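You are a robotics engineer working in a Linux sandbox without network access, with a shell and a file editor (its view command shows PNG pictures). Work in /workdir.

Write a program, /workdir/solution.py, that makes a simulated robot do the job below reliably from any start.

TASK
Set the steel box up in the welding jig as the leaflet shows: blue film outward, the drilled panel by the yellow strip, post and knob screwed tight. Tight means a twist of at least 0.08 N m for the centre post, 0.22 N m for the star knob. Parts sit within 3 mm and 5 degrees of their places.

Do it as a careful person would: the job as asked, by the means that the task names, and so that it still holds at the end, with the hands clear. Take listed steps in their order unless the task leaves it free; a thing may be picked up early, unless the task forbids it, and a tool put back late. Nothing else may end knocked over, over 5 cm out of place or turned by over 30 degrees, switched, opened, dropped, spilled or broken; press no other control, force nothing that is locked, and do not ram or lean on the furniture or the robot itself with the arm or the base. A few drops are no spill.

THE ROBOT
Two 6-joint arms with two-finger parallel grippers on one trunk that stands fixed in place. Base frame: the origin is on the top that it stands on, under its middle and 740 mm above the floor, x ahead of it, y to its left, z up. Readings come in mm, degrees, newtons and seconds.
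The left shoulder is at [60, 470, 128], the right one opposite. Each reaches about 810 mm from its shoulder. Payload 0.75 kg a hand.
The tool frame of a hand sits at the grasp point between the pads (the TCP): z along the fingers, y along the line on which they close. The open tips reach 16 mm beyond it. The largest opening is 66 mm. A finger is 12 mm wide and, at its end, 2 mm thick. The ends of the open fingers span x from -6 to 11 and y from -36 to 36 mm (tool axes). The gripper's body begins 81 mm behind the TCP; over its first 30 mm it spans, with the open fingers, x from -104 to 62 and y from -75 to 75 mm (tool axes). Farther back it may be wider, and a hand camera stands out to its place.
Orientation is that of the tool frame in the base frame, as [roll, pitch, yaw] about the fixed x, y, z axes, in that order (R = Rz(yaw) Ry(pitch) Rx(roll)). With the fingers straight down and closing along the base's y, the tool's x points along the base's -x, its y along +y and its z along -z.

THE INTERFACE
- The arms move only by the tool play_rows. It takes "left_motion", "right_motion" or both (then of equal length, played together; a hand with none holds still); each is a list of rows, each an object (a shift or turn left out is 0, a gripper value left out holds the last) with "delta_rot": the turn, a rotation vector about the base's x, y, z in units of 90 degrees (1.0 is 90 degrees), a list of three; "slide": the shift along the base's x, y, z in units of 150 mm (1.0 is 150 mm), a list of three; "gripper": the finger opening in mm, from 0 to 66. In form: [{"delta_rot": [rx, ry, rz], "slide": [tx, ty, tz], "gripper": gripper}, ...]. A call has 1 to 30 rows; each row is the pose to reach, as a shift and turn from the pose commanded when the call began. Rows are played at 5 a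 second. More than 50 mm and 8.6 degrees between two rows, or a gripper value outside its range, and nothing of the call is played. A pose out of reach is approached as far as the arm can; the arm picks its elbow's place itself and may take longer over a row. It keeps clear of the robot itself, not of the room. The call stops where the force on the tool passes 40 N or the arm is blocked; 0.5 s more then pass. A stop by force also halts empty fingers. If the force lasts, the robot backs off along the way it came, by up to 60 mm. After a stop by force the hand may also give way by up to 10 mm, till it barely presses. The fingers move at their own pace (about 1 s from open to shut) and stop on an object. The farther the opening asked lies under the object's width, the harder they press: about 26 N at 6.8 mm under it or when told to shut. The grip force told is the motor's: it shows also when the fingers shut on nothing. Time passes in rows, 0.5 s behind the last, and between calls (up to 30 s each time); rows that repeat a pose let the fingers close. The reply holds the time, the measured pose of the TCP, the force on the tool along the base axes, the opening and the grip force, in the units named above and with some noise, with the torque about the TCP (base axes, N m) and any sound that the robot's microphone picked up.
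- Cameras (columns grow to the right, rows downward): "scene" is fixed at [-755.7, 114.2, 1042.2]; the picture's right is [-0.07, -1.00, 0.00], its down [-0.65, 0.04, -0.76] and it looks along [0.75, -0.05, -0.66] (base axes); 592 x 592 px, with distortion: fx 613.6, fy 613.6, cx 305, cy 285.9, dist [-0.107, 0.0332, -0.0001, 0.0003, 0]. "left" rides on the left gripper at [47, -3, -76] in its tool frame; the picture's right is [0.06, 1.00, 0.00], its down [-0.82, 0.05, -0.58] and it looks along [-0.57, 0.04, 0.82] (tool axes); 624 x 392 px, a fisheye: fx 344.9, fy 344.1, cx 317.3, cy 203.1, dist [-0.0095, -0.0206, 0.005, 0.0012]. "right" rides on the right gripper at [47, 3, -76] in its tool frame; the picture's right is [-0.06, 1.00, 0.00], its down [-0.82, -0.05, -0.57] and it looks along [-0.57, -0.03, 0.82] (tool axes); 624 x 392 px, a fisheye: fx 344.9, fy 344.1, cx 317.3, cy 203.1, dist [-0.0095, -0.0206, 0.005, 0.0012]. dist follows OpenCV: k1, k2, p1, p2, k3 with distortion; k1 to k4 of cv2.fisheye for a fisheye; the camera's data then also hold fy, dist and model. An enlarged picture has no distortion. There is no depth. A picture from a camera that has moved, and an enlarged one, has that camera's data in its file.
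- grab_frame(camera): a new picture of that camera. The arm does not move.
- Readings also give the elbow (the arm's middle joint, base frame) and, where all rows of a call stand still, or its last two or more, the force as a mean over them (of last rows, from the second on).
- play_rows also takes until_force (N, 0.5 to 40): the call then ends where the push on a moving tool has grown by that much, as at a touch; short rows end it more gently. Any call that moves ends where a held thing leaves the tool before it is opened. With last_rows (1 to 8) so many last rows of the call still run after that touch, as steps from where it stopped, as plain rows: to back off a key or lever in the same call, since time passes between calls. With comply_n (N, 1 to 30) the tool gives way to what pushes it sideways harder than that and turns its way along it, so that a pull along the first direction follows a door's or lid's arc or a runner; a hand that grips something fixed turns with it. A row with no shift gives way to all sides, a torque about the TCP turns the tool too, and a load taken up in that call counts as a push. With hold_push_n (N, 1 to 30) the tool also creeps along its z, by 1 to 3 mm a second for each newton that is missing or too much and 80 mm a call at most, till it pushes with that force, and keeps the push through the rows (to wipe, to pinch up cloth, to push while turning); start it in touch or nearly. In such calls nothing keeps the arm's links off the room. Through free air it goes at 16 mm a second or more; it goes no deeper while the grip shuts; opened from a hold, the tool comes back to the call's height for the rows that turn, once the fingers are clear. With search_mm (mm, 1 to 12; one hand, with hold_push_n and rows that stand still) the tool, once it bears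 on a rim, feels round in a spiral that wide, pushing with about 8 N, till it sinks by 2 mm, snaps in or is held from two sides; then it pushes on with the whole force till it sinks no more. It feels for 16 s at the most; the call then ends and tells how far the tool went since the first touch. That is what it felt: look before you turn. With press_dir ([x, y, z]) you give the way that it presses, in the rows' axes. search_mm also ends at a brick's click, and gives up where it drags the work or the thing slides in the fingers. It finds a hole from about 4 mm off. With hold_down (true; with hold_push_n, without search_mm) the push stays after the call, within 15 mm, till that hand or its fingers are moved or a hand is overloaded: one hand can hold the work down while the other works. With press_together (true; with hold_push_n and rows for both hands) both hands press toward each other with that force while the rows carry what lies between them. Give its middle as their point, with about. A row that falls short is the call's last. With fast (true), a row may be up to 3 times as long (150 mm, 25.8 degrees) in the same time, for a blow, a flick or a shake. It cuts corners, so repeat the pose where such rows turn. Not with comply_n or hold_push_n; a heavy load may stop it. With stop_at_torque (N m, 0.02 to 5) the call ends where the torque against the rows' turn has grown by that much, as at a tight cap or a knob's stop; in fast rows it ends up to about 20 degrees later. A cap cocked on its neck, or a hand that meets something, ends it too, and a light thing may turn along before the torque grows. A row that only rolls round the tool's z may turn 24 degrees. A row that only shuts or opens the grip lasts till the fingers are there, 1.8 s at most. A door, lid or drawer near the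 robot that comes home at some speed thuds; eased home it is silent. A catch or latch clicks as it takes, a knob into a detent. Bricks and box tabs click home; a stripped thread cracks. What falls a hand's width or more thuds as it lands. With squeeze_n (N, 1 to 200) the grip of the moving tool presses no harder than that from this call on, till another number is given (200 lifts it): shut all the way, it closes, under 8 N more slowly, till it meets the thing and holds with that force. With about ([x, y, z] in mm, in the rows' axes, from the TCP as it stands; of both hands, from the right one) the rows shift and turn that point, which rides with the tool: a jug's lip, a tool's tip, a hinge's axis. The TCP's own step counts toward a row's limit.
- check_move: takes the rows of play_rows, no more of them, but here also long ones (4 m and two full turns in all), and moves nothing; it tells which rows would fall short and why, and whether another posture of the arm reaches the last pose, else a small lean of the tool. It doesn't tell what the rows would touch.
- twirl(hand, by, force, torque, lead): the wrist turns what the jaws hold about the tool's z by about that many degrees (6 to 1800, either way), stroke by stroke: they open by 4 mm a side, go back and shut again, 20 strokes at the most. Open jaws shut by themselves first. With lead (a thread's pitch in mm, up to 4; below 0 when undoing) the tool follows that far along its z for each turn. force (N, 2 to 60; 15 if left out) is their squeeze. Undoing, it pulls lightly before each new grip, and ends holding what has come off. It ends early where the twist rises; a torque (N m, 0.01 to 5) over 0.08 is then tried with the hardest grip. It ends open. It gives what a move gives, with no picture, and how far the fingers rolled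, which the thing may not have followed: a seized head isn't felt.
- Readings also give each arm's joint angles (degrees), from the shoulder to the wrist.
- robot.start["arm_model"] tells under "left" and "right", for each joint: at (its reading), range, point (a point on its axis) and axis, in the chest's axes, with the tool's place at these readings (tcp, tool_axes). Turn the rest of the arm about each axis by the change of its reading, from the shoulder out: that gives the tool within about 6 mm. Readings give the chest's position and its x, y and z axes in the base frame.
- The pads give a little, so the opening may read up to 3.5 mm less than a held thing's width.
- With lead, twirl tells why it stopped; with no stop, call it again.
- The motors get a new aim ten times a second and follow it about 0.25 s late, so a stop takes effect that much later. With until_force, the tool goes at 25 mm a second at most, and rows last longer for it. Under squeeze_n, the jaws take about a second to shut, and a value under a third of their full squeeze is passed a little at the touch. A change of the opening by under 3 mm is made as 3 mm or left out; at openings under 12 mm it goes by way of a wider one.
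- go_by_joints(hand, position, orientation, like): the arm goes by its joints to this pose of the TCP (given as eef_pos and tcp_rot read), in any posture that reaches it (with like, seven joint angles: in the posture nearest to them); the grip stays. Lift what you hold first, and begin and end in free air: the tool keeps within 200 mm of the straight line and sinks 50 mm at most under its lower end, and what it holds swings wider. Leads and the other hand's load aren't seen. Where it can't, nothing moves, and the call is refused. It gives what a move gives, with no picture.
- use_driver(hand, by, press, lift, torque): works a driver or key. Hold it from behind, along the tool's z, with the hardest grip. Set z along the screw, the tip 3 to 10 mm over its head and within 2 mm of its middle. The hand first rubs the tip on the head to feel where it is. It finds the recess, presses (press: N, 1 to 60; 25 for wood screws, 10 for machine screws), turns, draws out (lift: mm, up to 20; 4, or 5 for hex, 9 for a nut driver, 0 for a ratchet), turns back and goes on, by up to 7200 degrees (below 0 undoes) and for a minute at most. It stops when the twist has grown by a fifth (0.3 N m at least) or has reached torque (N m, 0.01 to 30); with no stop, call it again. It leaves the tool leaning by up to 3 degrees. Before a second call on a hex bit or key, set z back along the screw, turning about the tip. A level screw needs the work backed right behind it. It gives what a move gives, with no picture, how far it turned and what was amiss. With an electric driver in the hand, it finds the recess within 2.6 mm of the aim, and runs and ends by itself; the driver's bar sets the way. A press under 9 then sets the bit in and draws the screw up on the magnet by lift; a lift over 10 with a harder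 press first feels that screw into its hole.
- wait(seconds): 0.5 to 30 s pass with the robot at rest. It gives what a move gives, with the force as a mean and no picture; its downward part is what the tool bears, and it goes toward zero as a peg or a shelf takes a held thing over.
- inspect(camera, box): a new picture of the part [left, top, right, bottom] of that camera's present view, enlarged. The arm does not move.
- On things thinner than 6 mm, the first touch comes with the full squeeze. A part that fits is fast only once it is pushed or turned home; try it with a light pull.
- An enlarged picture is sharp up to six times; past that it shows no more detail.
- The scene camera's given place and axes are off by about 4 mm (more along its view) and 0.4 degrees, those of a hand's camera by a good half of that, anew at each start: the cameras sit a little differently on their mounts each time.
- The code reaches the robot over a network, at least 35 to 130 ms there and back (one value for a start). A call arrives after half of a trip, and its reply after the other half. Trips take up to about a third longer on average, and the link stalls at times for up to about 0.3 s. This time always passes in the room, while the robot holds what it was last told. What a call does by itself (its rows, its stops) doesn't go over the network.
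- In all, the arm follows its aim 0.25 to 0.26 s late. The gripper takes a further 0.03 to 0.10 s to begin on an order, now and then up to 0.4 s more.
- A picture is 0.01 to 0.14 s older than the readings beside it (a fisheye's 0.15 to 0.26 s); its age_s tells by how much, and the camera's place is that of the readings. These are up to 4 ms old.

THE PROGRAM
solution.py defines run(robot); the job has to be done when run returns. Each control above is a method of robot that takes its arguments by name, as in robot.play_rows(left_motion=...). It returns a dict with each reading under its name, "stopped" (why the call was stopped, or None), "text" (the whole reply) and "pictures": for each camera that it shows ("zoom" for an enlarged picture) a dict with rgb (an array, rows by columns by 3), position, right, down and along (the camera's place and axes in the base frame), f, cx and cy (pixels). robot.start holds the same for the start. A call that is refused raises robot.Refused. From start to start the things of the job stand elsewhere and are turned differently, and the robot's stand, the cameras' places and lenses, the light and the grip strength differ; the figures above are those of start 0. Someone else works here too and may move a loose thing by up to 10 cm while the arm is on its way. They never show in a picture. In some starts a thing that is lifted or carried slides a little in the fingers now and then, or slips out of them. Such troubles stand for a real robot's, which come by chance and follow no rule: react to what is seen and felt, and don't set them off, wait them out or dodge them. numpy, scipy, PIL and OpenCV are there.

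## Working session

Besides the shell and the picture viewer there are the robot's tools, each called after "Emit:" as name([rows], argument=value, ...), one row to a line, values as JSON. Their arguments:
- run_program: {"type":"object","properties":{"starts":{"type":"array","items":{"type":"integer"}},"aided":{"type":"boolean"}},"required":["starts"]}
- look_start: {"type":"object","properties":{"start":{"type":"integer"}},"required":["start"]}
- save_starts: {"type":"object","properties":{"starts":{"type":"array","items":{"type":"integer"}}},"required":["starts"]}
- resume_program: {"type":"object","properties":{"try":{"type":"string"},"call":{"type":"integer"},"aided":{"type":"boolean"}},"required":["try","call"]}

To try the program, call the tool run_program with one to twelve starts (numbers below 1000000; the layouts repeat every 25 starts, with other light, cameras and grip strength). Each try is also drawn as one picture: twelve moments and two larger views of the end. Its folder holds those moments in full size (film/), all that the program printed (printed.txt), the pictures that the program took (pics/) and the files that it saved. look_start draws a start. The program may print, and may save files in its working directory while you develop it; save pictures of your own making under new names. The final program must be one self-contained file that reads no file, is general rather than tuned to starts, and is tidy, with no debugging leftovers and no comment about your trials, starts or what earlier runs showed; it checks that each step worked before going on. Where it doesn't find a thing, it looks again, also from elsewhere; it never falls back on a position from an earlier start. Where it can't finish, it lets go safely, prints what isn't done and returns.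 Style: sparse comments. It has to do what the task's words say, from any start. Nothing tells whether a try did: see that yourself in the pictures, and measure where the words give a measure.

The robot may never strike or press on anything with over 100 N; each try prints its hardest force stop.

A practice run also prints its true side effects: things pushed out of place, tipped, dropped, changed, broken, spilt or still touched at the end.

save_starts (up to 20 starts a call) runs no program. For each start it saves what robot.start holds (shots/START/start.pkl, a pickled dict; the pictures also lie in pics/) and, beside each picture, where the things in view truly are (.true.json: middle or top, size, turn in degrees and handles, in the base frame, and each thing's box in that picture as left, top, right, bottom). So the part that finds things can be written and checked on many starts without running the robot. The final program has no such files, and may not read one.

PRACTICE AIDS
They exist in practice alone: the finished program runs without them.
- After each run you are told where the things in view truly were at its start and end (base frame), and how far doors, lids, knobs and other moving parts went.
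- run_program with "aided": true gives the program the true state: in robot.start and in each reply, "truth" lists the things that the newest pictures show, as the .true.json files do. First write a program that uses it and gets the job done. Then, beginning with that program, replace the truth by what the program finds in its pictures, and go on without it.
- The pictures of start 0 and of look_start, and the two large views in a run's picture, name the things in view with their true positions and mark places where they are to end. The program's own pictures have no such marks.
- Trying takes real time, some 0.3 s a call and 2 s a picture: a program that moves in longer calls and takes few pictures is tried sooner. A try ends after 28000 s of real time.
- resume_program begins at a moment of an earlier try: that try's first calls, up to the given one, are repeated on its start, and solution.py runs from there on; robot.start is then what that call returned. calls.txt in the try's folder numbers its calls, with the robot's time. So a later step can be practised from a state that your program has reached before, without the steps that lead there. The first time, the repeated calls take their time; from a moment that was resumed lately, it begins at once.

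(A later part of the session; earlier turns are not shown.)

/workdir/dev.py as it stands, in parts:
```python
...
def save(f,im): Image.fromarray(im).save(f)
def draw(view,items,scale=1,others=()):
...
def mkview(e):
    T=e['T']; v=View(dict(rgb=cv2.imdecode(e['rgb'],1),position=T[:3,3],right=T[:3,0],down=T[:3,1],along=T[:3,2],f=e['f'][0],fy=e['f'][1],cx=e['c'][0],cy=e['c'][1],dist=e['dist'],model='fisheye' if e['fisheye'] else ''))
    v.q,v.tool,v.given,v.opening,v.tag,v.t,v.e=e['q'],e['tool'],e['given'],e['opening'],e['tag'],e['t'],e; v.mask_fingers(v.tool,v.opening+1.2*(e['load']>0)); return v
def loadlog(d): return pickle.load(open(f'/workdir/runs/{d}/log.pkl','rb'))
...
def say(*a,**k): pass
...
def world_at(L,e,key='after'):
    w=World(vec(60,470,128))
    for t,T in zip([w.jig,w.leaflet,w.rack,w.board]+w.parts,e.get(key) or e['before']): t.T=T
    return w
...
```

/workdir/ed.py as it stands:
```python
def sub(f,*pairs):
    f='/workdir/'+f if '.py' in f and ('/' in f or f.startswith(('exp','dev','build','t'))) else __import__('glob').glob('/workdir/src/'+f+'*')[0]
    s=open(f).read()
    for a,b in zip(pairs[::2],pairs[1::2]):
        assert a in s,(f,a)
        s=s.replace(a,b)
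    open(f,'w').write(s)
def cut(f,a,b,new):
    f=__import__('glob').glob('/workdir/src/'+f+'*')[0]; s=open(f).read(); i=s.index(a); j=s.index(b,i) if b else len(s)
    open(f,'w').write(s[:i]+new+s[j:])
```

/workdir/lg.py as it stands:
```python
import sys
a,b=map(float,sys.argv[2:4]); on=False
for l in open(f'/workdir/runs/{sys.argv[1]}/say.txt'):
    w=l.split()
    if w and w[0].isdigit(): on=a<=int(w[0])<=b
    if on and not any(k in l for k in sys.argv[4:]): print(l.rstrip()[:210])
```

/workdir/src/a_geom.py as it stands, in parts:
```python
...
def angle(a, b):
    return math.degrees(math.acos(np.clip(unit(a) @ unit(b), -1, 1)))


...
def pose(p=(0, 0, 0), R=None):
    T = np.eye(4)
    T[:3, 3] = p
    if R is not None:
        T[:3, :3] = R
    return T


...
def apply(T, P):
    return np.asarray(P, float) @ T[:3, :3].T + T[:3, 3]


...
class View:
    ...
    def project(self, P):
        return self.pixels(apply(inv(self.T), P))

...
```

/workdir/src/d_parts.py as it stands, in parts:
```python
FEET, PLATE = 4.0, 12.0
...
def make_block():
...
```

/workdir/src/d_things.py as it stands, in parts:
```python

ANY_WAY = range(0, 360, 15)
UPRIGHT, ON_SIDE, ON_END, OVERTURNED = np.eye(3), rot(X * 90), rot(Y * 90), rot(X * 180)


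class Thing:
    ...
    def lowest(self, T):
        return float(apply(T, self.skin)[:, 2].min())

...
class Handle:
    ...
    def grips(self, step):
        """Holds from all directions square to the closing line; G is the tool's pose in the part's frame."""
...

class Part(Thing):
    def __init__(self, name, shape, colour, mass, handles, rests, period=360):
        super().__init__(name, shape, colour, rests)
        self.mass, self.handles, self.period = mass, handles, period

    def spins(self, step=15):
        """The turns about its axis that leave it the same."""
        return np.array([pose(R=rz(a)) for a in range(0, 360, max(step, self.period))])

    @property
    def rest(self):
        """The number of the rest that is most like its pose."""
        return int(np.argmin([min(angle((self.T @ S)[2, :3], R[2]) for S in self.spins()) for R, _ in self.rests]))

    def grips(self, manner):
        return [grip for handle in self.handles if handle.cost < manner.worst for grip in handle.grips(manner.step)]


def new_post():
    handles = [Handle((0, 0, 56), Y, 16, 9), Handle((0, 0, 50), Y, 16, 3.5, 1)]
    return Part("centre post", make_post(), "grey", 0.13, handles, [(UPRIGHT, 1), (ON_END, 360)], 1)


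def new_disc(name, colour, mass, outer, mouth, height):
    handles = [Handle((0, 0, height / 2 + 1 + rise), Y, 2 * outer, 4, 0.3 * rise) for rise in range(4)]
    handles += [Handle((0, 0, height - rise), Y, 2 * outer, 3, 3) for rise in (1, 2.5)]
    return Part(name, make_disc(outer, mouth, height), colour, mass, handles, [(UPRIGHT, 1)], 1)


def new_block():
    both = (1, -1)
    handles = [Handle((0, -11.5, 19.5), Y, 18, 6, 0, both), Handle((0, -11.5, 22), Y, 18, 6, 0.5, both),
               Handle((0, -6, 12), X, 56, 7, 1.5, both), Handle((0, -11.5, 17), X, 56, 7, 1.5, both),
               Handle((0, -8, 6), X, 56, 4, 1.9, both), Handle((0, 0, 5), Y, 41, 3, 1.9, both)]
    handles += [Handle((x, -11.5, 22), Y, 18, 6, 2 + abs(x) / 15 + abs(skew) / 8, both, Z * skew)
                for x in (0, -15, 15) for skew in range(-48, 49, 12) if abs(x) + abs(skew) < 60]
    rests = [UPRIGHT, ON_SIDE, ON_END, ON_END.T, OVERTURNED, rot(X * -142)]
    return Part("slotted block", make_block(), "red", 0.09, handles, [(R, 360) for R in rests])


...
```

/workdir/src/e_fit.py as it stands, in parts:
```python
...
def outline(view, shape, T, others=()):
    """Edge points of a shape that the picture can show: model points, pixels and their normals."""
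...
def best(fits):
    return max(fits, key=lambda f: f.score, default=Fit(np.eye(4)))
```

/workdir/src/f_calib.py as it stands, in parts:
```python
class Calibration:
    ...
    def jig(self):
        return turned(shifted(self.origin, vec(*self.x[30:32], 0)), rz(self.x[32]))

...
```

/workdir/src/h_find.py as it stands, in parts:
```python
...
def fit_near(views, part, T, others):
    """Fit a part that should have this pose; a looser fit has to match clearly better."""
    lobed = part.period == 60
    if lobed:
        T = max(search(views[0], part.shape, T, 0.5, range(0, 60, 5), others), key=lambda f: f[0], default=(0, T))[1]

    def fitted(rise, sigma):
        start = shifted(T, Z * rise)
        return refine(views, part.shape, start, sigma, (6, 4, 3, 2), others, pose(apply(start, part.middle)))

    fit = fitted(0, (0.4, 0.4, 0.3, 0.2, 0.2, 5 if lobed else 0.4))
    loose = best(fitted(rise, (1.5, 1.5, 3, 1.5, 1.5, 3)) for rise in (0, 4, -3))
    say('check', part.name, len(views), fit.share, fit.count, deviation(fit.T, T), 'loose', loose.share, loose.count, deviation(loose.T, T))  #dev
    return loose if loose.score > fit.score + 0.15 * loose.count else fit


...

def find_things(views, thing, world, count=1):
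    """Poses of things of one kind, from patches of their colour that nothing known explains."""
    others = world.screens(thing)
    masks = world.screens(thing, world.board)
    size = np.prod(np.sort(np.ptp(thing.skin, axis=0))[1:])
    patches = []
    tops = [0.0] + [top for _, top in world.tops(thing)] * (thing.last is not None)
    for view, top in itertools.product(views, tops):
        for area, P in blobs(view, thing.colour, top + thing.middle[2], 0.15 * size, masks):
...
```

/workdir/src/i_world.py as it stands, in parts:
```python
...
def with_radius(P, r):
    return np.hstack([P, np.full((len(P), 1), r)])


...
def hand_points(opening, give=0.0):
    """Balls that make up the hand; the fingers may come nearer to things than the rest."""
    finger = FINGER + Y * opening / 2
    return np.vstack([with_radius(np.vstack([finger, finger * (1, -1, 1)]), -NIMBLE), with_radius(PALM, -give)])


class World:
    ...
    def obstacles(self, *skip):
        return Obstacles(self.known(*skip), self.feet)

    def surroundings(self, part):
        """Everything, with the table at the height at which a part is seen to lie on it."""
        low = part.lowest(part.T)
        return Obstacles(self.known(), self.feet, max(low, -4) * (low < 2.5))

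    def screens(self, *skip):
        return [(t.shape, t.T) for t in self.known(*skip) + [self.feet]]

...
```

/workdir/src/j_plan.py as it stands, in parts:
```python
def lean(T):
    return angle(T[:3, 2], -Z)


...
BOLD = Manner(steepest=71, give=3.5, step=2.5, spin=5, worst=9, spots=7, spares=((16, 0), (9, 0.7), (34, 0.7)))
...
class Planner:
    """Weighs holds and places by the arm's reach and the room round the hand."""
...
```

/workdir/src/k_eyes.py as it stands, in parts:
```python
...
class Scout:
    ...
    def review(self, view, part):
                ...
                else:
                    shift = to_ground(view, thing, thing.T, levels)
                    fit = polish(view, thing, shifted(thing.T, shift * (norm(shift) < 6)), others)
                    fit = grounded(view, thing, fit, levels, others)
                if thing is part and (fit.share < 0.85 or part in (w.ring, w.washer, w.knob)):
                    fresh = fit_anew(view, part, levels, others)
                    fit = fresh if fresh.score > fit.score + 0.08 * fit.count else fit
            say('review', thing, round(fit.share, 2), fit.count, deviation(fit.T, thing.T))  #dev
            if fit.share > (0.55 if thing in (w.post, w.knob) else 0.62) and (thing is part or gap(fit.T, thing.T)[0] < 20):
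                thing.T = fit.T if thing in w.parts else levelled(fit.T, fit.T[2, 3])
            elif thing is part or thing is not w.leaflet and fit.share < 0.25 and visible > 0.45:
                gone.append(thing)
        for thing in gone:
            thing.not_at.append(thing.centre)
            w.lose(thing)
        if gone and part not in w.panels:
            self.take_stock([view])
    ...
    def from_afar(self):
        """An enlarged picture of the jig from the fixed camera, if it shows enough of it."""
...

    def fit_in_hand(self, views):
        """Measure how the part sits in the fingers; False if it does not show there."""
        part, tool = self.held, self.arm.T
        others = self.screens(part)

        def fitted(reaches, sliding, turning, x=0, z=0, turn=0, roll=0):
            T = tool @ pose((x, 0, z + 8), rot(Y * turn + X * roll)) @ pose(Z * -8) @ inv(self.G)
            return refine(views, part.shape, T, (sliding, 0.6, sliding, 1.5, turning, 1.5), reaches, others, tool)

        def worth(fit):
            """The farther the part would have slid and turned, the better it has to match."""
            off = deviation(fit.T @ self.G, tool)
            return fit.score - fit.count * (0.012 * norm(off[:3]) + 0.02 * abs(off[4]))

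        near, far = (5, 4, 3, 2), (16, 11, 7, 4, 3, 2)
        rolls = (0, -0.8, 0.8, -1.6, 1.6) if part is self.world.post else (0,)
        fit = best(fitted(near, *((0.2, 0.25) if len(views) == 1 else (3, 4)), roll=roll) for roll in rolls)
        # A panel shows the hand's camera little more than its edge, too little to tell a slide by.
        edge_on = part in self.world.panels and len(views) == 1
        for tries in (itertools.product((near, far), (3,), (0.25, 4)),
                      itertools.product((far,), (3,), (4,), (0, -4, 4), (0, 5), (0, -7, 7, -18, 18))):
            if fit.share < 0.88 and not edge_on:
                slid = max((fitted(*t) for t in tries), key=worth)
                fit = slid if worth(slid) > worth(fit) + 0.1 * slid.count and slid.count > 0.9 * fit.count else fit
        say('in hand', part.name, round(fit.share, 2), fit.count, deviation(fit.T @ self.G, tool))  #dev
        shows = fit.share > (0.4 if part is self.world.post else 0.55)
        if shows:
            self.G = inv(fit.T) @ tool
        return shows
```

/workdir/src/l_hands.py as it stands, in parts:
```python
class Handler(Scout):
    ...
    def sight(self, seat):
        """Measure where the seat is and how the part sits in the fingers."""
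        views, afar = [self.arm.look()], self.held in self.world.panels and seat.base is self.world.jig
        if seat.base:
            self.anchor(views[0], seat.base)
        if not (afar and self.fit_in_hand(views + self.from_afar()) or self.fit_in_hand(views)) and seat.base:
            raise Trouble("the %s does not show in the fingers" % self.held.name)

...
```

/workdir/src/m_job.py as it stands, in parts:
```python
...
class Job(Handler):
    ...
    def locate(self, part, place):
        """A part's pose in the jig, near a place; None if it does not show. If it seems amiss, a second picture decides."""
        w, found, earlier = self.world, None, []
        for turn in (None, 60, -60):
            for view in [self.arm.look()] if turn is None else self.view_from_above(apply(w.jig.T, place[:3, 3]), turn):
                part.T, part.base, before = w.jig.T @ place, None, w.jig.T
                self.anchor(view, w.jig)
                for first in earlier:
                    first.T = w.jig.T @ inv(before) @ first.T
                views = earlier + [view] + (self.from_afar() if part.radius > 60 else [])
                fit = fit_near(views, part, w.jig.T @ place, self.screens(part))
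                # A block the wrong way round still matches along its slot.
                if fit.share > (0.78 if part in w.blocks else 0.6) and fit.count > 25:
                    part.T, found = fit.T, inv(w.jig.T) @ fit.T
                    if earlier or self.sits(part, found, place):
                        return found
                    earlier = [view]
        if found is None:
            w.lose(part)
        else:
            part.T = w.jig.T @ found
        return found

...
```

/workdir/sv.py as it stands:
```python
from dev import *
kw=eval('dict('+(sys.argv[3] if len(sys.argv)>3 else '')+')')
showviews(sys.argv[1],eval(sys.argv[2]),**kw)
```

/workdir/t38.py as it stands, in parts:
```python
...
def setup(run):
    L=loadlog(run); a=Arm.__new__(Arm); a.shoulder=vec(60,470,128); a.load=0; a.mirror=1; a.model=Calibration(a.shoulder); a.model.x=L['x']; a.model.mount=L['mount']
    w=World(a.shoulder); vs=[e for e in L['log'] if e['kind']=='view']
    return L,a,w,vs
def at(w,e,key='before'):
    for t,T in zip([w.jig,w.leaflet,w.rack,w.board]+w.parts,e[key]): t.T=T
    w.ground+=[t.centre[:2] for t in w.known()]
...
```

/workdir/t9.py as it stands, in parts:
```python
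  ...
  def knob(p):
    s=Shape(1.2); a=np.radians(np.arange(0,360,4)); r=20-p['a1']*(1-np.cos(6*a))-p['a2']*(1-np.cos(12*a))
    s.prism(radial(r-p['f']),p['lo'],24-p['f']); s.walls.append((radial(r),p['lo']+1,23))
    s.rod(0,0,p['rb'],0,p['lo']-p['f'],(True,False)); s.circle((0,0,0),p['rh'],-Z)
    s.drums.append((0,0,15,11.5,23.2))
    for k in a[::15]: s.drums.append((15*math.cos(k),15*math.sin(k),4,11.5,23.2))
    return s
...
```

```bash
cd /workdir; cat > t86.py <<'E'
from dev import *
import re,dev
dev.say=lambda *a,**k:None
res=[]
for f in sorted(glob.glob('runs/04[67]_start*/say.txt')):
    run=f.split('/')[1]
    L=loadlog(run); vs=[e for e in L['log'] if e['kind']=='view']
    out=[]
    for k in (3,5,7,9):
        if not vs[k]['fisheye']: continue
        v=mkview(vs[k]); w=world_at(L,vs[k],'after'); 
        v.T=vs[k]['T'] if 'T' in vs[k] else v.T
        T=w.jig.T@pose(Z*(PLATE+4))
        fit=fit_near([v],w.post,T,w.screens(w.post)); res.append(fit.share)
print(np.percentile(res,[50,90,99,100]).round(2),len(res))
E
python3 t86.py
```

```text
[0.12 0.18 0.19 0.2 ] 80
```

```bash
cd /workdir; python3 - <<'E'
from ed import *
sub('d_things', '''class Part(Thing):
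    def __init__(self, name, shape, colour, mass, handles, rests, period=360):
        super().__init__(name, shape, colour, rests)
        self.mass, self.handles, self.period = mass, handles, period
''', '''class Part(Thing):
    """A thing to be mounted; in its place it shows at least so large a share of its outline."""

    def __init__(self, name, shape, colour, mass, handles, rests, period=360, shows=0.6):
        super().__init__(name, shape, colour, rests)
        self.mass, self.handles, self.period, self.shows = mass, handles, period, shows
''',
'[(UPRIGHT, 1), (ON_END, 360)], 1)', '[(UPRIGHT, 1), (ON_END, 360)], 1, FAINT)',
'''[(UPRIGHT, 1)], 1)''', '''[(UPRIGHT, 1)], 1, FAINT)''',
'''    return Part("slotted block", make_block(), "red", 0.09, handles, [(R, 360) for R in rests])''',
'''    # A block the wrong way round still matches along its slot.
    return Part("slotted block", make_block(), "red", 0.09, handles, [(R, 360) for R in rests], shows=0.78)''',
'''ANY_WAY = range(0, 360, 15)
''', '''ANY_WAY = range(0, 360, 15)
FAINT = 0.42
''')
sub('m_job', '''                # A block the wrong way round still matches along its slot.
                if fit.share > (0.78 if part in w.blocks else 0.6) and fit.count > 25:''', '''                if fit.share > part.shows and fit.count > 25:''')
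sub('h_find', '''    loose = best(fitted(rise, (1.5, 1.5, 3, 1.5, 1.5, 3)) for rise in (0, 4, -3))
''', '''    loose = [fitted(rise, (1.5, 1.5, 3, 1.5, 1.5, 3)) for rise in (0, 4, -3)]
    loose = best(f for f in loose if f.T[2, 3] > T[2, 3] - 5)
''')
sub('k_eyes', 'def fit_in_hand(self, views):', 'def fit_in_hand(self, views, least=0.55):',
"        shows = fit.share > (0.4 if part is self.world.post else 0.55)\n", "        shows = fit.share > min(least, part.shows)\n")
sub('l_hands', '''        if not (afar and self.fit_in_hand(views + self.from_afar()) or self.fit_in_hand(views)) and seat.base:
''', '''        if afar and self.fit_in_hand(views + self.from_afar()):
            return
        if not self.fit_in_hand(views, FAINT if self.misses else 0.55) and seat.base:
''')
E
python3 lg.py 047_start72 905 1040 anchor creep 'at gate' go | cut -c1-200 | head -40; python3 lg.py 047_start73 740 830 anchor creep 'at gate' go | cut -c1-200 | head -20;
```

```text
917 v112 review star knob(651,317,11.9 t0 y3) 0.56 143 [4.6 -3.6 23.4 179.9 -1.8 0.2]
917 v112 plan star knob(655,314,11.6 t180 y2) cost 4.0 width 40 opening 56 lean 15  [-13.6 61.8 39.5 -2.0 65.7 16.8]
935 v113 review star knob(655,314,11.6 t180 y2) 0.52 131 [0.1 0.3 0.0 0.0 0.2 -0.0]
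962 v116 found star knob(651,318,11.9 t0 y2)
962 v116 plan star knob(651,318,11.9 t0 y2) cost 2.1 width 40 opening 56 lean 15  [-13.4 60.3 41.0 -2.0 65.8 17.0]
972 v117 review star knob(651,318,11.9 t0 y2) 0.57 134 [4.5 -3.6 23.4 179.9 -0.3 0.2]
972 v117 plan star knob(655,314,11.5 t180 y2) cost 4.0 width 40 opening 56 lean 15  [-13.5 61.8 39.5 -2.2 65.7 17.0]
990 v118 review star knob(655,314,11.5 t180 y2) 0.53 135 [0.3 0.1 -0.1 -0.0 0.2 0.1]
1017 v121 found star knob(651,317,11.9 t0 y3)
1017 v121 plan star knob(651,317,11.9 t0 y3) cost 2.1 width 40 opening 56 lean 15  [-13.4 60.3 41.2 -1.9 65.7 16.5]
1026 v122 review star knob(651,317,11.9 t0 y3) 0.57 136 [4.9 -4.1 23.5 -180.0 0.6 -0.1]
1026 v122 TROUBLE the star knob is not where it was seen
1026 v122 recover 56.00 False
1036 v122 plan star knob(656,314,11.7 t180 y2) cost 4.1 width 40 opening 56 lean 15  [-13.6 62.0 39.0 -1.9 66.0 16.7]
752 v95 review washer(529,472,14.6 t127 y40) 0.83 129 [0.8 0.4 -0.4 -0.5 -1.7 0.0]
752 v95 review peg board(562,452,4.8 t0 y44) 0.76 130 [0.3 0.3 0.1 0.0 -0.0 0.1]
785 v96 review washer(529,473,15.3 t127 y39) 0.71 112 [-0.7 0.4 0.5 2.9 -1.5 -0.0]
785 v96 review peg board(562,452,4.9 t0 y44) 0.99 70 [-0.8 0.1 0.1 0.0 0.0 -0.1]
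785 v96 TROUBLE the washer cannot be taken where it lies
785 v96 recover 65.60 False
830 v99 found washer(531,469,21.6 t23 y-2)
830 v99 plan washer(531,469,21.6 t23 y-2) cost 1.5 width 30 opening 46 lean 16  [4.4 34.1 86.8 -10.6 48.6 34.3]
```

```bash
cd /workdir; python3 lg.py 047_start72 1036 1200 anchor creep 'at gate' go | cut -c1-200 | head -40; python3 - <<'E'
from dev import *
L=loadlog('047_start72'); vs=[e for e in L['log'] if e['kind']=='view']
ims=[]
for n in (112,114,116):
    v=mkview(vs[n]); w=world_at(L,vs[116],'after'); T=w.knob.T
    c=v.project(apply(T,Z*12)).astype(int); r=50
    im=draw(v,[(w.knob.shape,T)],4); raw=cv2.resize(v.rgb,None,fx=4,fy=4,interpolation=cv2.INTER_CUBIC)
    for I in (raw,im): ims.append(cv2.resize(I[max(0,4*(c[1]-r)):4*(c[1]+r),4*(c[0]-r):4*(c[0]+r)],(400,400)))
save('/tmp/a.png',np.vstack([np.hstack(ims[0::2]),np.hstack(ims[1::2])]))
E
```

```text
1036 v122 plan star knob(656,314,11.7 t180 y2) cost 4.1 width 40 opening 56 lean 15  [-13.6 62.0 39.0 -1.9 66.0 16.7]
1047 v123 review star knob(656,314,11.7 t180 y2) 0.57 146 [-0.5 -0.6 0.2 -0.1 0.2 -0.0]
1061 v123 at grip [0.6 -0.1 0.0 0.5 0.4 -0.3]
1063 v123 gripped 38.40 [-0.8 0.2 0.2 0.7 0.8 -0.5]
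1065 v123 lifted [-0.3 -0.4 1.0 -0.1 -0.1 -0.2] 38.40
   HELD star knob [221.0 23.0 35.0] y76 t180
1071 v124 in hand star knob 0.59 140 [-1.7 -0.1 0.3 0.2 1.1 0.2]
1088 v124 plan star knob(224,19,10.8 t180 y-44) cost 5.6 width 40 opening 56 lean 47 BOLD 1.0 [-51.4 43.3 87.9 -56.3 60.7 120.4]
   TRUTH star knob [225.0 23.0 12.0] y76 t180
1102 v125 review star knob(224,19,10.8 t180 y-44) 0.78 183 [0.1 -0.6 -0.5 -0.3 -0.1 0.3]
1118 v125 at grip [0.6 -0.1 0.3 -0.0 -0.0 -0.4]
1120 v125 gripped 38.40 [0.9 -0.1 -0.0 -0.1 -0.1 -0.3]
1121 v125 lifted [0.7 -1.0 0.2 0.0 -0.1 -0.1] 38.40
   HELD star knob [164.0 99.0 41.0] y-88 t89
1129 v126 in hand star knob 0.59 117 [-0.1 0.3 0.3 0.8 0.3 0.5]
1138 v126 plan star knob(168,95,15.8 t90 y91) cost 3.0 width 40 opening 56 lean 7  [-70.9 29.9 94.7 -5.9 60.0 -65.8]
   TRUTH star knob [166.0 97.0 18.0] y-89 t90
1144 v127 review star knob(168,95,15.8 t90 y91) 0.80 145 [-0.5 -1.4 0.2 0.3 0.3 0.0]
1156 v127 at grip [0.2 -0.7 -0.5 0.5 -0.7 0.1]
1158 v127 gripped 38.40 [0.2 -0.5 -0.4 0.6 -0.6 -0.1]
1160 v127 lifted [1.4 -0.8 0.3 -0.2 -0.3 -0.0] 38.40
   HELD star knob [165.0 98.0 37.0] y-45 t55
1163 v128 in hand star knob 0.75 110 [-0.3 -0.2 0.2 -0.1 -0.5 -0.1]
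1180 v128 plan star knob(167,94,14.2 t56 y90) cost 4.6 width 40 opening 56 lean 4  [-72.9 28.6 96.0 -2.9 58.6 110.8]
   TRUTH star knob [166.0 97.0 15.0] y-44 t54
1188 v129 review star knob(167,94,14.2 t56 y90) 0.67 123 [-1.0 0.5 1.0 0.3 0.2 -0.1]
```

View /tmp/a.png

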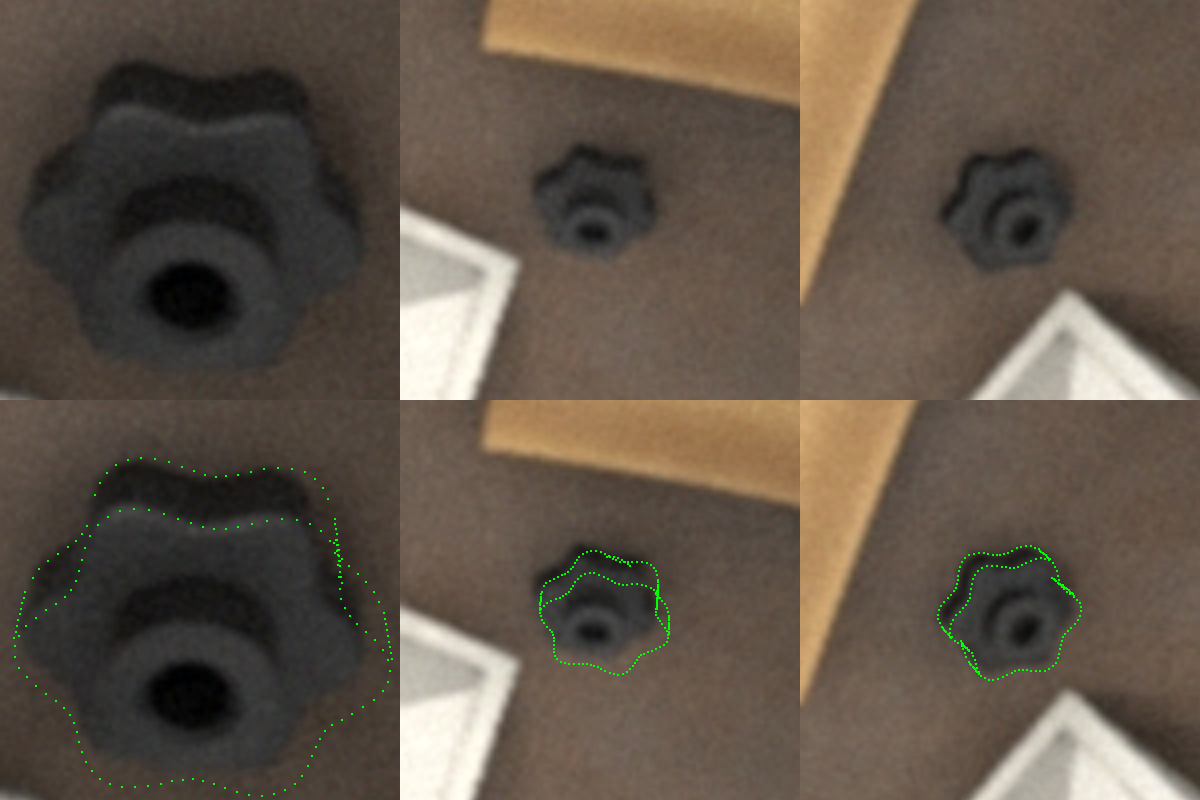

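```bash
cd /workdir; python3 - <<'E'
from ed import *
sub('k_eyes', "(0.55 if thing in (w.post, w.knob) else 0.62)", "(0.46 if thing in (w.post, w.knob) else 0.62)")
E
python3 lg.py 047_start73 830 960 anchor creep 'at gate' go | cut -c1-200 | head -20; python3 sv.py 047_start73 "[95,96,100]" "size=420,cols=3"; cat > t87.py <<'E'
from t38 import *
L,a,w,vs=setup('047_start73'); at(w,vs[96],'after'); P=Planner(a,w)
if w.washer.T is None: at(w,vs[96],'before')
print(w.washer.T.round(2), w.board.T.round(2))
around=w.surroundings(w.washer); part=w.washer
print('overlap',w.obstacles(part).around(part.T,with_radius(part.skin,0),table=False), part.lowest(part.T))
rows=[]
for g in part.grips(BOLD):
  for S in part.spins(5):
    T=part.T@S@g.coming
    if lean(T)<60:
        rows.append((around.around(T,hand_points(39,3.5),limit=25),round(lean(T)),round(g.cost,1),round(angle(g.G[:3,2],-Z))))
print(sorted(rows)[::-1][:8]); print(sorted([r for r in rows if r[3]<70])[::-1][:8])
E
python3 t87.py
```

```text
830 v99 found washer(531,469,21.6 t23 y-2)
830 v99 plan washer(531,469,21.6 t23 y-2) cost 1.5 width 30 opening 46 lean 16  [4.4 34.1 86.8 -10.6 48.6 34.3]
837 v100 review washer(531,469,21.6 t23 y-2) 0.75 112 [-2.0 3.4 -4.6 -24.9 -17.9 14.6]
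837 v100 review peg board(561,452,4.9 t0 y44) 0.99 148 [0.6 -1.6 -0.7 -0.3 -0.1 0.1]
837 v100 review star knob(471,368,17.6 t90 y-31) 0.78 187 [1.3 -0.8 0.7 -0.3 -1.3 -0.1]
837 v100 plan washer(530,473,14.4 t53 y22) cost 2.7 width 30 opening 46 lean 30  [12.5 34.1 94.2 -36.8 44.3 -100.0]
850 v101 review washer(530,473,14.4 t53 y22) 0.85 131 [-0.5 -1.5 0.6 -0.6 0.2 -0.0]
850 v101 review peg board(562,451,4.2 t0 y44) 0.96 154 [-1.0 0.7 1.4 -0.3 -0.2 0.1]
850 v101 review star knob(472,367,16.8 t90 y-32) 0.83 202 [-0.8 0.7 0.9 -0.1 1.2 0.0]
859 v101 at grip [-0.4 0.5 0.7 -0.1 0.1 0.1]
861 v101 gripped 28.70 [0.1 1.0 0.6 -0.0 -0.1 0.2]
862 v101 lifted [-0.4 1.5 -0.9 -0.0 0.2 0.2] 28.70
   HELD thrust washer [313.0 251.0 160.0] y-98 t4
871 v102 in hand washer 0.78 97 [0.9 -0.2 0.5 -0.2 -5.0 0.1]
   HELD thrust washer [315.0 250.0 140.0] y-99 t2
875 v103 in hand washer 0.66 82 [0.0 -0.3 -0.0 -1.0 -0.1 0.3]
   HELD thrust washer [315.0 249.0 141.0] y-99 t2
883 v104 in hand washer 0.69 85 [-0.0 -0.2 -0.1 -0.3 -0.1 0.1]
895 v104 landed 0.90 [-0.3 0.1 0.9 -0.4 0.4 0.3]
   TRUTH thrust washer [315.0 251.0 118.0] y-98 t0
[[  0.77   0.29   0.56 526.67]
 [  0.62  -0.55  -0.56 475.64]
 [  0.15   0.78  -0.61  18.29]
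 [  0.     0.     0.     1.  ]] [[  0.72  -0.7    0.   561.58]
 [  0.7    0.72   0.   452.27]
 [  0.     0.     1.    -1.13]
 [  0.     0.     0.     1.  ]]
overlap 2.301384257219489 0.6938258990018227
[(8.096978041207347, 19, 0.0, 130), (7.97644049456033, 19, 0.0, 130), (7.8951459496571275, 19, 0.0, 132), (7.886644412831526, 19, 0.0, 132), (7.8283493334420955, 19, 0.0, 127), (7.772376609252646, 20, 0.0, 142), (7.703268187790705, 19, 0.0, 140), (7.700635915627419, 20, 0.0, 135)]
[(4.278516719204585, 60, 0.0, 68), (3.6726059419905326, 60, 0.3, 68), (3.319045055252989, 60, 3, 68), (3.066695164776476, 60, 0.6, 68), (2.8909873738470058, 60, 0.0, 68), (2.4830035060982336, 60, 3, 68), (2.4607843875624233, 60, 0.9, 68), (2.2850765966329494, 60, 0.3, 68)]
```

View /tmp/a.png

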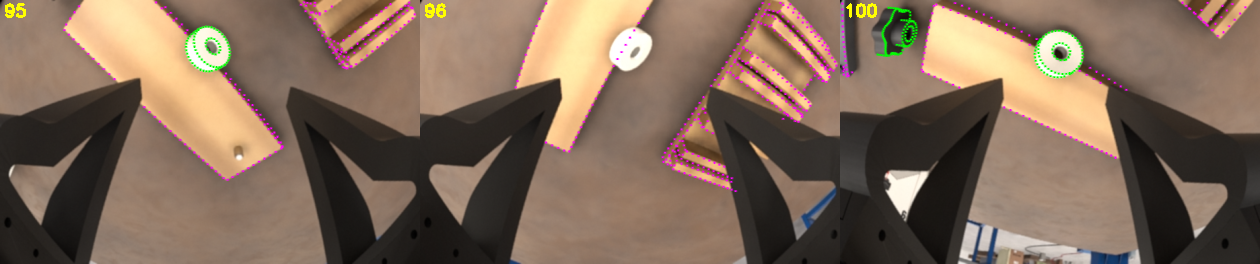

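```bash
cd /workdir; ls; wc -l src/*; cat build.py; cat ed.py
```

```text
backups
build.py
calfit.py
dev.py
e1.py
e2.py
ed.py
exp1.py
exp2.py
exp3.py
exp4.py
exp5.py
exp6.py
exp7.py
exp_lib.py
explore_lib.py
hv.py
jigfit.py
jigobs2.pkl
lg.py
lint.py
mkresume.py
mont.py
mv.py
pics
resume_part.py
runs
shots
sights.pkl
solution.py
src
start0
sv.py
t1.py
t10.py
t11.py
t12.py
t13.py
t14.py
t15.py
t16.py
t17.py
t18.py
t19.py
t2.py
t20.py
t21.py
t22.py
t23.py
t24.py
t25.py
t26.py
t27.py
t28.py
t29.py
t3.py
t30.py
t31.py
t32.py
t33.py
t34.py
t35.py
t36.py
t37.py
t38.py
t39.py
t4.py
t40.py
t41.py
t42.py
t43.py
t44.py
t45.py
t46.py
t47.py
t48.py
t49.py
t5.py
t50.py
t51.py
t52.py
t53.py
t54.py
t55.py
t56.py
t57.py
t58.py
t59.py
t6.py
t60.py
t61.py
t62.py
t63.py
t64.py
t65.py
t66.py
t67.py
t68.py
t69.py
t7.py
t70.py
t71.py
t72.py
t73.py
t74.py
t75.py
t76.py
t77.py
t78.py
t79.py
t8.py
t80.py
t81.py
t82.py
t83.py
t84.py
t85.py
t86.py
t87.py
t9.py
tab.py
   199 src/a_geom.py
    41 src/b_kin.py
   124 src/c_shape.py
   138 src/d_parts.py
   114 src/d_things.py
   169 src/e_fit.py
    89 src/f_calib.py
   243 src/g_arm.py
   333 src/h_find.py
   216 src/i_world.py
   170 src/j_plan.py
   302 src/k_eyes.py
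   229 src/l_hands.py
   230 src/m_job.py
    78 src/z_dev.py
  2675 total
import sys,glob
fs=sorted(glob.glob('/workdir/src/[a-y]_*.py'))
if len(sys.argv)>1: fs+=['/workdir/src/z_dev.py']+[f for f in sys.argv[1:] if f!='dev']
txt=''.join(open(f).read() for f in fs)
if len(sys.argv)==1: txt=''.join(l for l in txt.splitlines(True) if not l.rstrip().endswith('#dev'))
open('/workdir/solution.py','w').write(txt)
compile(open('/workdir/solution.py').read(),'solution.py','exec')
def sub(f,*pairs):
    f='/workdir/'+f if '.py' in f and ('/' in f or f.startswith(('exp','dev','build','t'))) else __import__('glob').glob('/workdir/src/'+f+'*')[0]
    s=open(f).read()
    for a,b in zip(pairs[::2],pairs[1::2]):
        assert a in s,(f,a)
        s=s.replace(a,b)
    open(f,'w').write(s)
def cut(f,a,b,new):
    f=__import__('glob').glob('/workdir/src/'+f+'*')[0]; s=open(f).read(); i=s.index(a); j=s.index(b,i) if b else len(s)
    open(f,'w').write(s[:i]+new+s[j:])
```

```bash
cd /workdir; cat src/k_eyes.py
```

```text
def aimed(point, distance, R, given):
    """The tool's pose with these axes at which a point shows clear of the fingers."""
    sight = R @ rot(Y * -15) @ Z
    return pose(point - distance * sight - R @ given[:3, 3], R)


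class Scout:
    """Moves the arm about and keeps the knowledge of the table up to date."""

    HIGH = 305.0
    TOUR = ((5, 400), (0, 600), (-22, 600), (-45, 470), (-72, 580), (-68, 380), (-95, 520), (-92, 270))

    def __init__(self, robot, side, world=None):
        self.robot = robot
        self.arm = Arm(robot, side)
        self.world = world or World(self.arm.shoulder)
        self.held, self.G = None, None

    def balls(self, opening=None):
        balls = hand_points(max(self.arm.opening, opening or 0))
        if self.held:
            balls = np.vstack([balls, with_radius(apply(inv(self.G), self.held.skin), 0)])
        return balls

    def go(self, T, grip=None, beyond=()):
        """Go to a pose by a free way; False if there is none, or the robot would not go on beyond it."""
        arm = self.arm
        way = route(arm, self.world.obstacles(self.held), arm.q, arm.joints(T), self.balls(grip))
        say('no way' if way is None else 'go %d' % len(way))  #dev
        if way is None or not arm.allows(way + [arm.joints(U) for U in beyond]):
            return False
        arm.sweep(way, grip)
        return True

    def screens(self, *skip):
        if self.held:
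            self.held.T = self.arm.T @ inv(self.G)
        return self.world.screens(*skip)

    def stand_aside(self):
        """Take the hand up and turn the arm to point straight ahead, out of the other one's way."""
        arm = self.arm
        if abs(arm.q[0]) > 20:
            w = (arm.read[:3, 3] - arm.shoulder) * (1, 1, 0)
            q = backward(shifted(arm.read, unit(w) * min(0, 380 - norm(w)) + Z * (330 - arm.read[2, 3])), arm.shoulder)
            arm.sweep([q, q * (0, 1, 1, 1, 1, 0)])

    def park(self):
        if not self.go(pose(self.arm.shoulder * (1, 1, 0) + (330, 0, self.HIGH), downward(0))):
            self.stand_aside()

    def overhead(self, point, yaw, tilt=0.0, toward=0.0):
        """The pose above everything from which a point of the table shows; None where the arm cannot take it."""
        arm = self.arm
        R = downward(yaw, tilt, toward)
        T = aimed(point, 0, R, arm.lens.given)
        sight = R @ rot(Y * -15) @ Z
        T = shifted(T, sight * (self.HIGH - T[2, 3]) / sight[2])
        if arm.slack(arm.model.joints(T, 0)) > 3 and self.world.obstacles().around(T, self.balls()) > 20:
            return T
        return None

    def view_from_above(self, point, turn=0):
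        bearing = heading(point - self.arm.shoulder)
        for tilt in (0, 10, 20, 30, 40):
            for side in (0, -30, -60, 180) if tilt else (0,):
                T = self.overhead(point, bearing + turn + side % -180 * self.arm.mirror, tilt, bearing + side * self.arm.mirror)
                if T is not None and self.go(T, 66):
                    return [self.arm.look()]
        return []

    def tour(self, turn=0):
        views = []
        for bearing, distance in self.TOUR:
            views += self.view_from_above(self.arm.shoulder * (1, 1, 0) + rz(bearing * self.arm.mirror) @ X * distance, turn)
        return views

    def fit_stack(self, view, base, start, sigma, reaches):
        """Fit the jig or the rack, together with the parts in it."""
        return refine([view], self.world.group(base), start, sigma, reaches, self.screens(*self.world.stack(base)))

    def get_bearings(self):
        """Find the jig, calibrate the hand by it, and look for everything else on the table."""
        arm, jig = self.arm, self.world.jig
        arm.fix_aim()
        arm.sweep([arm.joints(raised(arm.T, self.HIGH, arm.shoulder))], 66)
        self.scene = View(self.robot.grab_frame(camera="scene")["pictures"]["scene"])
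        seen = find_jig(self.scene, jig.shape)
        arm.look()
        jig.T = levelled(self.seek_jig() if seen is None else seen, FEET)
        views = self.calibrate()
        for view in self.tour():
            self.learn(view, 24)
            views.append(view)
        for view in views:
            view.tool = arm.model.tool(view.q, 0)
            view.T = view.tool @ arm.model.camera(view.given)
        self.scene_fix = np.eye(4) if seen is None else jig.T @ inv(seen)
        self.scene.T = self.scene_fix @ self.scene.T
        self.take_stock(views)

    def seek_jig(self):
        for turn, bearing in itertools.product((0, 70), (-45, -15, -75)):
            for view in self.view_from_above(self.arm.shoulder * (1, 1, 0) + rz(bearing) @ X * 300, turn):
                T = find_jig(view, self.world.jig.shape)
                if T is not None:
                    return T
        raise Trouble("the jig is not to be found")

    def calibrate(self):
        """Learn from sights of the jig and of the fingertips how the hand and its camera truly stand."""
        arm, jig = self.arm, self.world.jig
        arm.fix_aim()
        arm.look()
        arm.model.origin = jig.T
        out, views = heading(jig.centre - arm.shoulder), []
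        for yaw, tilt, toward in ((0, 0, 0), (80, 0, 0), (160, 15, 0), (90, 20, 90), (0, 20, -60),
                                  (-80, 15, 0), (-160, 0, 0), (-90, 20, -90), (0, 20, 0)):
            tilts = [rz(toward) @ X * tilt + X * more for more in (0, 10, 20, 30, 40, 50)]
            poses = (self.overhead(jig.T[:3, 3], out + yaw, norm(t), out + heading(t)) for t in tilts)
            if not any(T is not None and self.go(T, 66) for T in poses):
                continue
            if not arm.model.mount.any():
                arm.grip(35)
                close = arm.look(apply(arm.T, Z * TIPS), 40)
                tips = find_fingertips(close, arm.opening)
                arm.model.mount -= deviation(tips.T, close.tool)[:3] * (tips.share > 0.8)
                arm.grip(66)
            views.append(arm.look())
            self.learn(views[-1], 70 if len(arm.model.sights) < 3 else 24)
        if not arm.model.ready:
            raise Trouble("the hand's camera does not show the jig and the fingers well enough")
        arm.warmth = float(np.median([view.table_warmth() for view in views]))
        for view in views:
            view.warmth = arm.warmth
        return views

    def learn(self, view, reach):
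        """Fit the jig to a picture in which it may lie so many pixels off, and correct the arm's model by it."""
        w, jig, tries = self.world, self.world.jig, []
        for yaw in np.arange(-(reach // 20), reach // 20 + 1) * 2.0:
            T = turned(jig.T, rz(yaw))
            score, start, end = best_shift(view, w.group(jig), T, reach, self.screens(*w.stack(jig)), 2.7)
            tries.append((score, swing(view, T, start, end)))
        fit = best(self.fit_stack(view, jig, T, LOOSE, (6, 6, 4, 3, 2)) for _, T in sorted(tries, key=lambda t: -t[0])[:2])
        say('learn', round(fit.share, 2), fit.count)  #dev
        if fit.share > 0.66 and fit.count > 150:
            self.arm.model.learn(view.q, 0, view, fit)
            w.rebase(self.arm.model.jig())

    def take_stock(self, views):
        """Find in these pictures whatever has no known place."""
        w = self.world
        if w.leaflet.T is None:
            w.leaflet.T = levelled(find_leaflet(views, w.leaflet.shape, w.jig.centre).T)
        if w.rack.T is None:
            w.rack.T = find_rack(views, w)
        panels = [p for p in w.panels if p.T is None]
        if panels and w.rack.T is not None:
            if any(p.last is not None for p in panels):
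                self.follow_rack(clearest(views, w.rack, w.rack.T, [], 3))
            sort_panels(views, panels, w)
        for group in ([w.board], w.blocks, [w.post], [w.ring], [w.cover], [w.washer], [w.knob]):
            if group == [w.post] and w.post.T is None and w.board.T is not None:
                w.post.T = find_on_peg(views, w.post, w)
            if group == [w.post] and w.post.T is None and w.post.last is not None:
                w.post.T = find_on_jig(views, w.post, w)
            lost = [t for t in group if t.T is None]
            if lost:
                for thing, T in zip(lost, find_things(views, lost[0], w, len(lost))):
                    thing.T = T
                    say('found', thing)  #dev
        w.ground += [t.centre[:2] for t in w.known()]

    def views_round(self, point):
        return [view for turn in (0, 80, -80) for view in self.view_from_above(point * (1, 1, 0), turn)]

    def seek(self, part):
        """Look for a part round its last place, then everywhere."""
        if part.last is not None:
            self.take_stock(self.views_round(part.last[:3, 3]))
        for turn in (0, 70):
            if part.T is None:
                self.take_stock(self.tour(turn) + self.view_from_above(self.world.jig.centre, turn))
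                part.not_at = []
        if part.T is None:
            raise Trouble("the %s is not to be found" % part.name)

    def look_closely(self, part, turn):
        """Review a part from as near as the arm and its neighbours allow."""
        arm, bearing = self.arm, heading(part.centre - self.arm.shoulder)
        for side, distance, tilt, yaw in itertools.product((0, -45, 45), (160, 220), (0, 15, 30, 45), (turn, 0)):
            T = aimed(part.centre, distance, downward(bearing + side + yaw, tilt, bearing + side), arm.lens.given)
            hidden = screened(apply(part.T, part.skin), apply(T, arm.lens.given[:3, 3]), self.screens(part), -1).mean()
            if ((hidden < 0.3 or part.base) and arm.slack(arm.model.joints(T, 0)) > 2
                    and self.world.obstacles().around(T, self.balls(66)) > 20 and self.go(T, 66)):
                self.review(arm.look(), part)
                return

    def follow_rack(self, views, reach=110, yaws=range(-30, 31, 3)):
        """Find the rack again near its last place; False if it does not show there."""
        w = self.world
        others = self.screens(*w.stack(w.rack))
        fit = best(self.fit_stack(view, w.rack, T, (5, 5, 1, 0.2, 0.2, 3), (8, 6, 4, 3, 2)) for view in views
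                   for T in [w.rack.T] + [T for _, T in search(view, w.group(w.rack), w.rack.T, reach, yaws, others)[:2]])
        say('rack', round(fit.share, 2), fit.count, deviation(fit.T, w.rack.T))  #dev
        if fit.share > 0.55:
            w.move(w.rack, fit.T)
        return fit.share > 0.55

    def review(self, view, part):
        """Bring a part and its neighbours up to date from a close picture; False if the part is not there."""
        w = self.world
        if part.base is w.rack and not self.follow_rack([view], 10, (0,)):
            self.follow_rack(self.views_round(w.rack.centre))
            return False
        gone = []
        for thing in [part] + w.known(part, w.trunk, w.jig, w.rack):
            others = self.screens(thing)
            visible = shown(view, thing, thing.T, others)[1]
            if thing is not part and (thing.base or norm(thing.centre - part.centre) > thing.radius + 150 or visible < 0.3):
                continue
            if thing in w.panels:
                fit = polish_standing(view, thing, others)
            else:
                levels = w.levels(thing.centre, thing)
                if thing in w.parts and abs(thing.askew(thing.T)) > 3:
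                    fit = polish_propped(view, thing, thing.T, others, levels)
                else:
                    shift = to_ground(view, thing, thing.T, levels)
                    fit = polish(view, thing, shifted(thing.T, shift * (norm(shift) < 6)), others)
                    fit = grounded(view, thing, fit, levels, others)
                if thing is part and (fit.share < 0.85 or part in (w.ring, w.washer, w.knob)):
                    fresh = fit_anew(view, part, levels, others)
                    fit = fresh if fresh.score > fit.score + 0.08 * fit.count else fit
            say('review', thing, round(fit.share, 2), fit.count, deviation(fit.T, thing.T))  #dev
            if fit.share > (0.46 if thing in (w.post, w.knob) else 0.62) and (thing is part or gap(fit.T, thing.T)[0] < 20):
                thing.T = fit.T if thing in w.parts else levelled(fit.T, fit.T[2, 3])
            elif thing is part or thing is not w.leaflet and fit.share < 0.25 and visible > 0.45:
                gone.append(thing)
        for thing in gone:
            thing.not_at.append(thing.centre)
            w.lose(thing)
        if gone and part not in w.panels:
            self.take_stock([view])
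        return part not in gone

    def anchor(self, view, base):
        """Refit the jig or the rack to a picture, which takes up what the arm's model misses in this posture."""
        start = self.arm.model.jig() if base is self.world.jig else base.T
        fit = self.fit_stack(view, base, start, (0.7, 0.7, 0.7, 0.1, 0.1, 0.2), (5, 4, 3, 2))
        say('anchor', round(fit.share, 2), fit.count, deviation(fit.T, start))  #dev
        if fit.share > 0.6 and fit.count > 80 and gap(fit.T, start)[0] < 3.5:
            self.world.move(base, fit.T)

    def from_afar(self):
        """An enlarged picture of the jig from the fixed camera, if it shows enough of it."""
        jig = self.world.jig
        c = self.scene.project(jig.centre + Z * 45)
        half = 150 * self.scene.f[0] / norm(jig.centre - self.scene.T[:3, 3])
        c = np.clip(c, half, vec(self.scene.w, self.scene.h) - half - 1)
        box = [int(v) for v in (*(c - half), *(c + half))]
        view = View(self.robot.inspect(camera="scene", box=box)["pictures"]["zoom"])
        view.T = self.scene_fix @ view.T
        view.screens = [(make_hand(self.arm.opening), self.arm.T)]
        fit = self.fit_stack(view, jig, jig.T, (3, 3, 3, 0.2, 0.2, 0.2), (8, 6, 4, 3, 2))
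        view.T = jig.T @ inv(fit.T) @ view.T
        keep(view, 'afar')  #dev
        say('afar', round(fit.share, 2), fit.count, deviation(fit.T, jig.T))  #dev
        return [view] if fit.share > 0.5 else []

    def fit_in_hand(self, views, least=0.55):
        """Measure how the part sits in the fingers; False if it does not show there."""
        part, tool = self.held, self.arm.T
        others = self.screens(part)

        def fitted(reaches, sliding, turning, x=0, z=0, turn=0, roll=0):
            T = tool @ pose((x, 0, z + 8), rot(Y * turn + X * roll)) @ pose(Z * -8) @ inv(self.G)
            return refine(views, part.shape, T, (sliding, 0.6, sliding, 1.5, turning, 1.5), reaches, others, tool)

        def worth(fit):
            """The farther the part would have slid and turned, the better it has to match."""
            off = deviation(fit.T @ self.G, tool)
            return fit.score - fit.count * (0.012 * norm(off[:3]) + 0.02 * abs(off[4]))

        near, far = (5, 4, 3, 2), (16, 11, 7, 4, 3, 2)
        rolls = (0, -0.8, 0.8, -1.6, 1.6) if part is self.world.post else (0,)
        fit = best(fitted(near, *((0.2, 0.25) if len(views) == 1 else (3, 4)), roll=roll) for roll in rolls)
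        # A panel shows the hand's camera little more than its edge, too little to tell a slide by.
        edge_on = part in self.world.panels and len(views) == 1
        for tries in (itertools.product((near, far), (3,), (0.25, 4)),
                      itertools.product((far,), (3,), (4,), (0, -4, 4), (0, 5), (0, -7, 7, -18, 18))):
            if fit.share < 0.88 and not edge_on:
                slid = max((fitted(*t) for t in tries), key=worth)
                fit = slid if worth(slid) > worth(fit) + 0.1 * slid.count and slid.count > 0.9 * fit.count else fit
        say('in hand', part.name, round(fit.share, 2), fit.count, deviation(fit.T @ self.G, tool))  #dev
        shows = fit.share > min(least, part.shows)
        if shows:
            self.G = inv(fit.T) @ tool
        return shows
```

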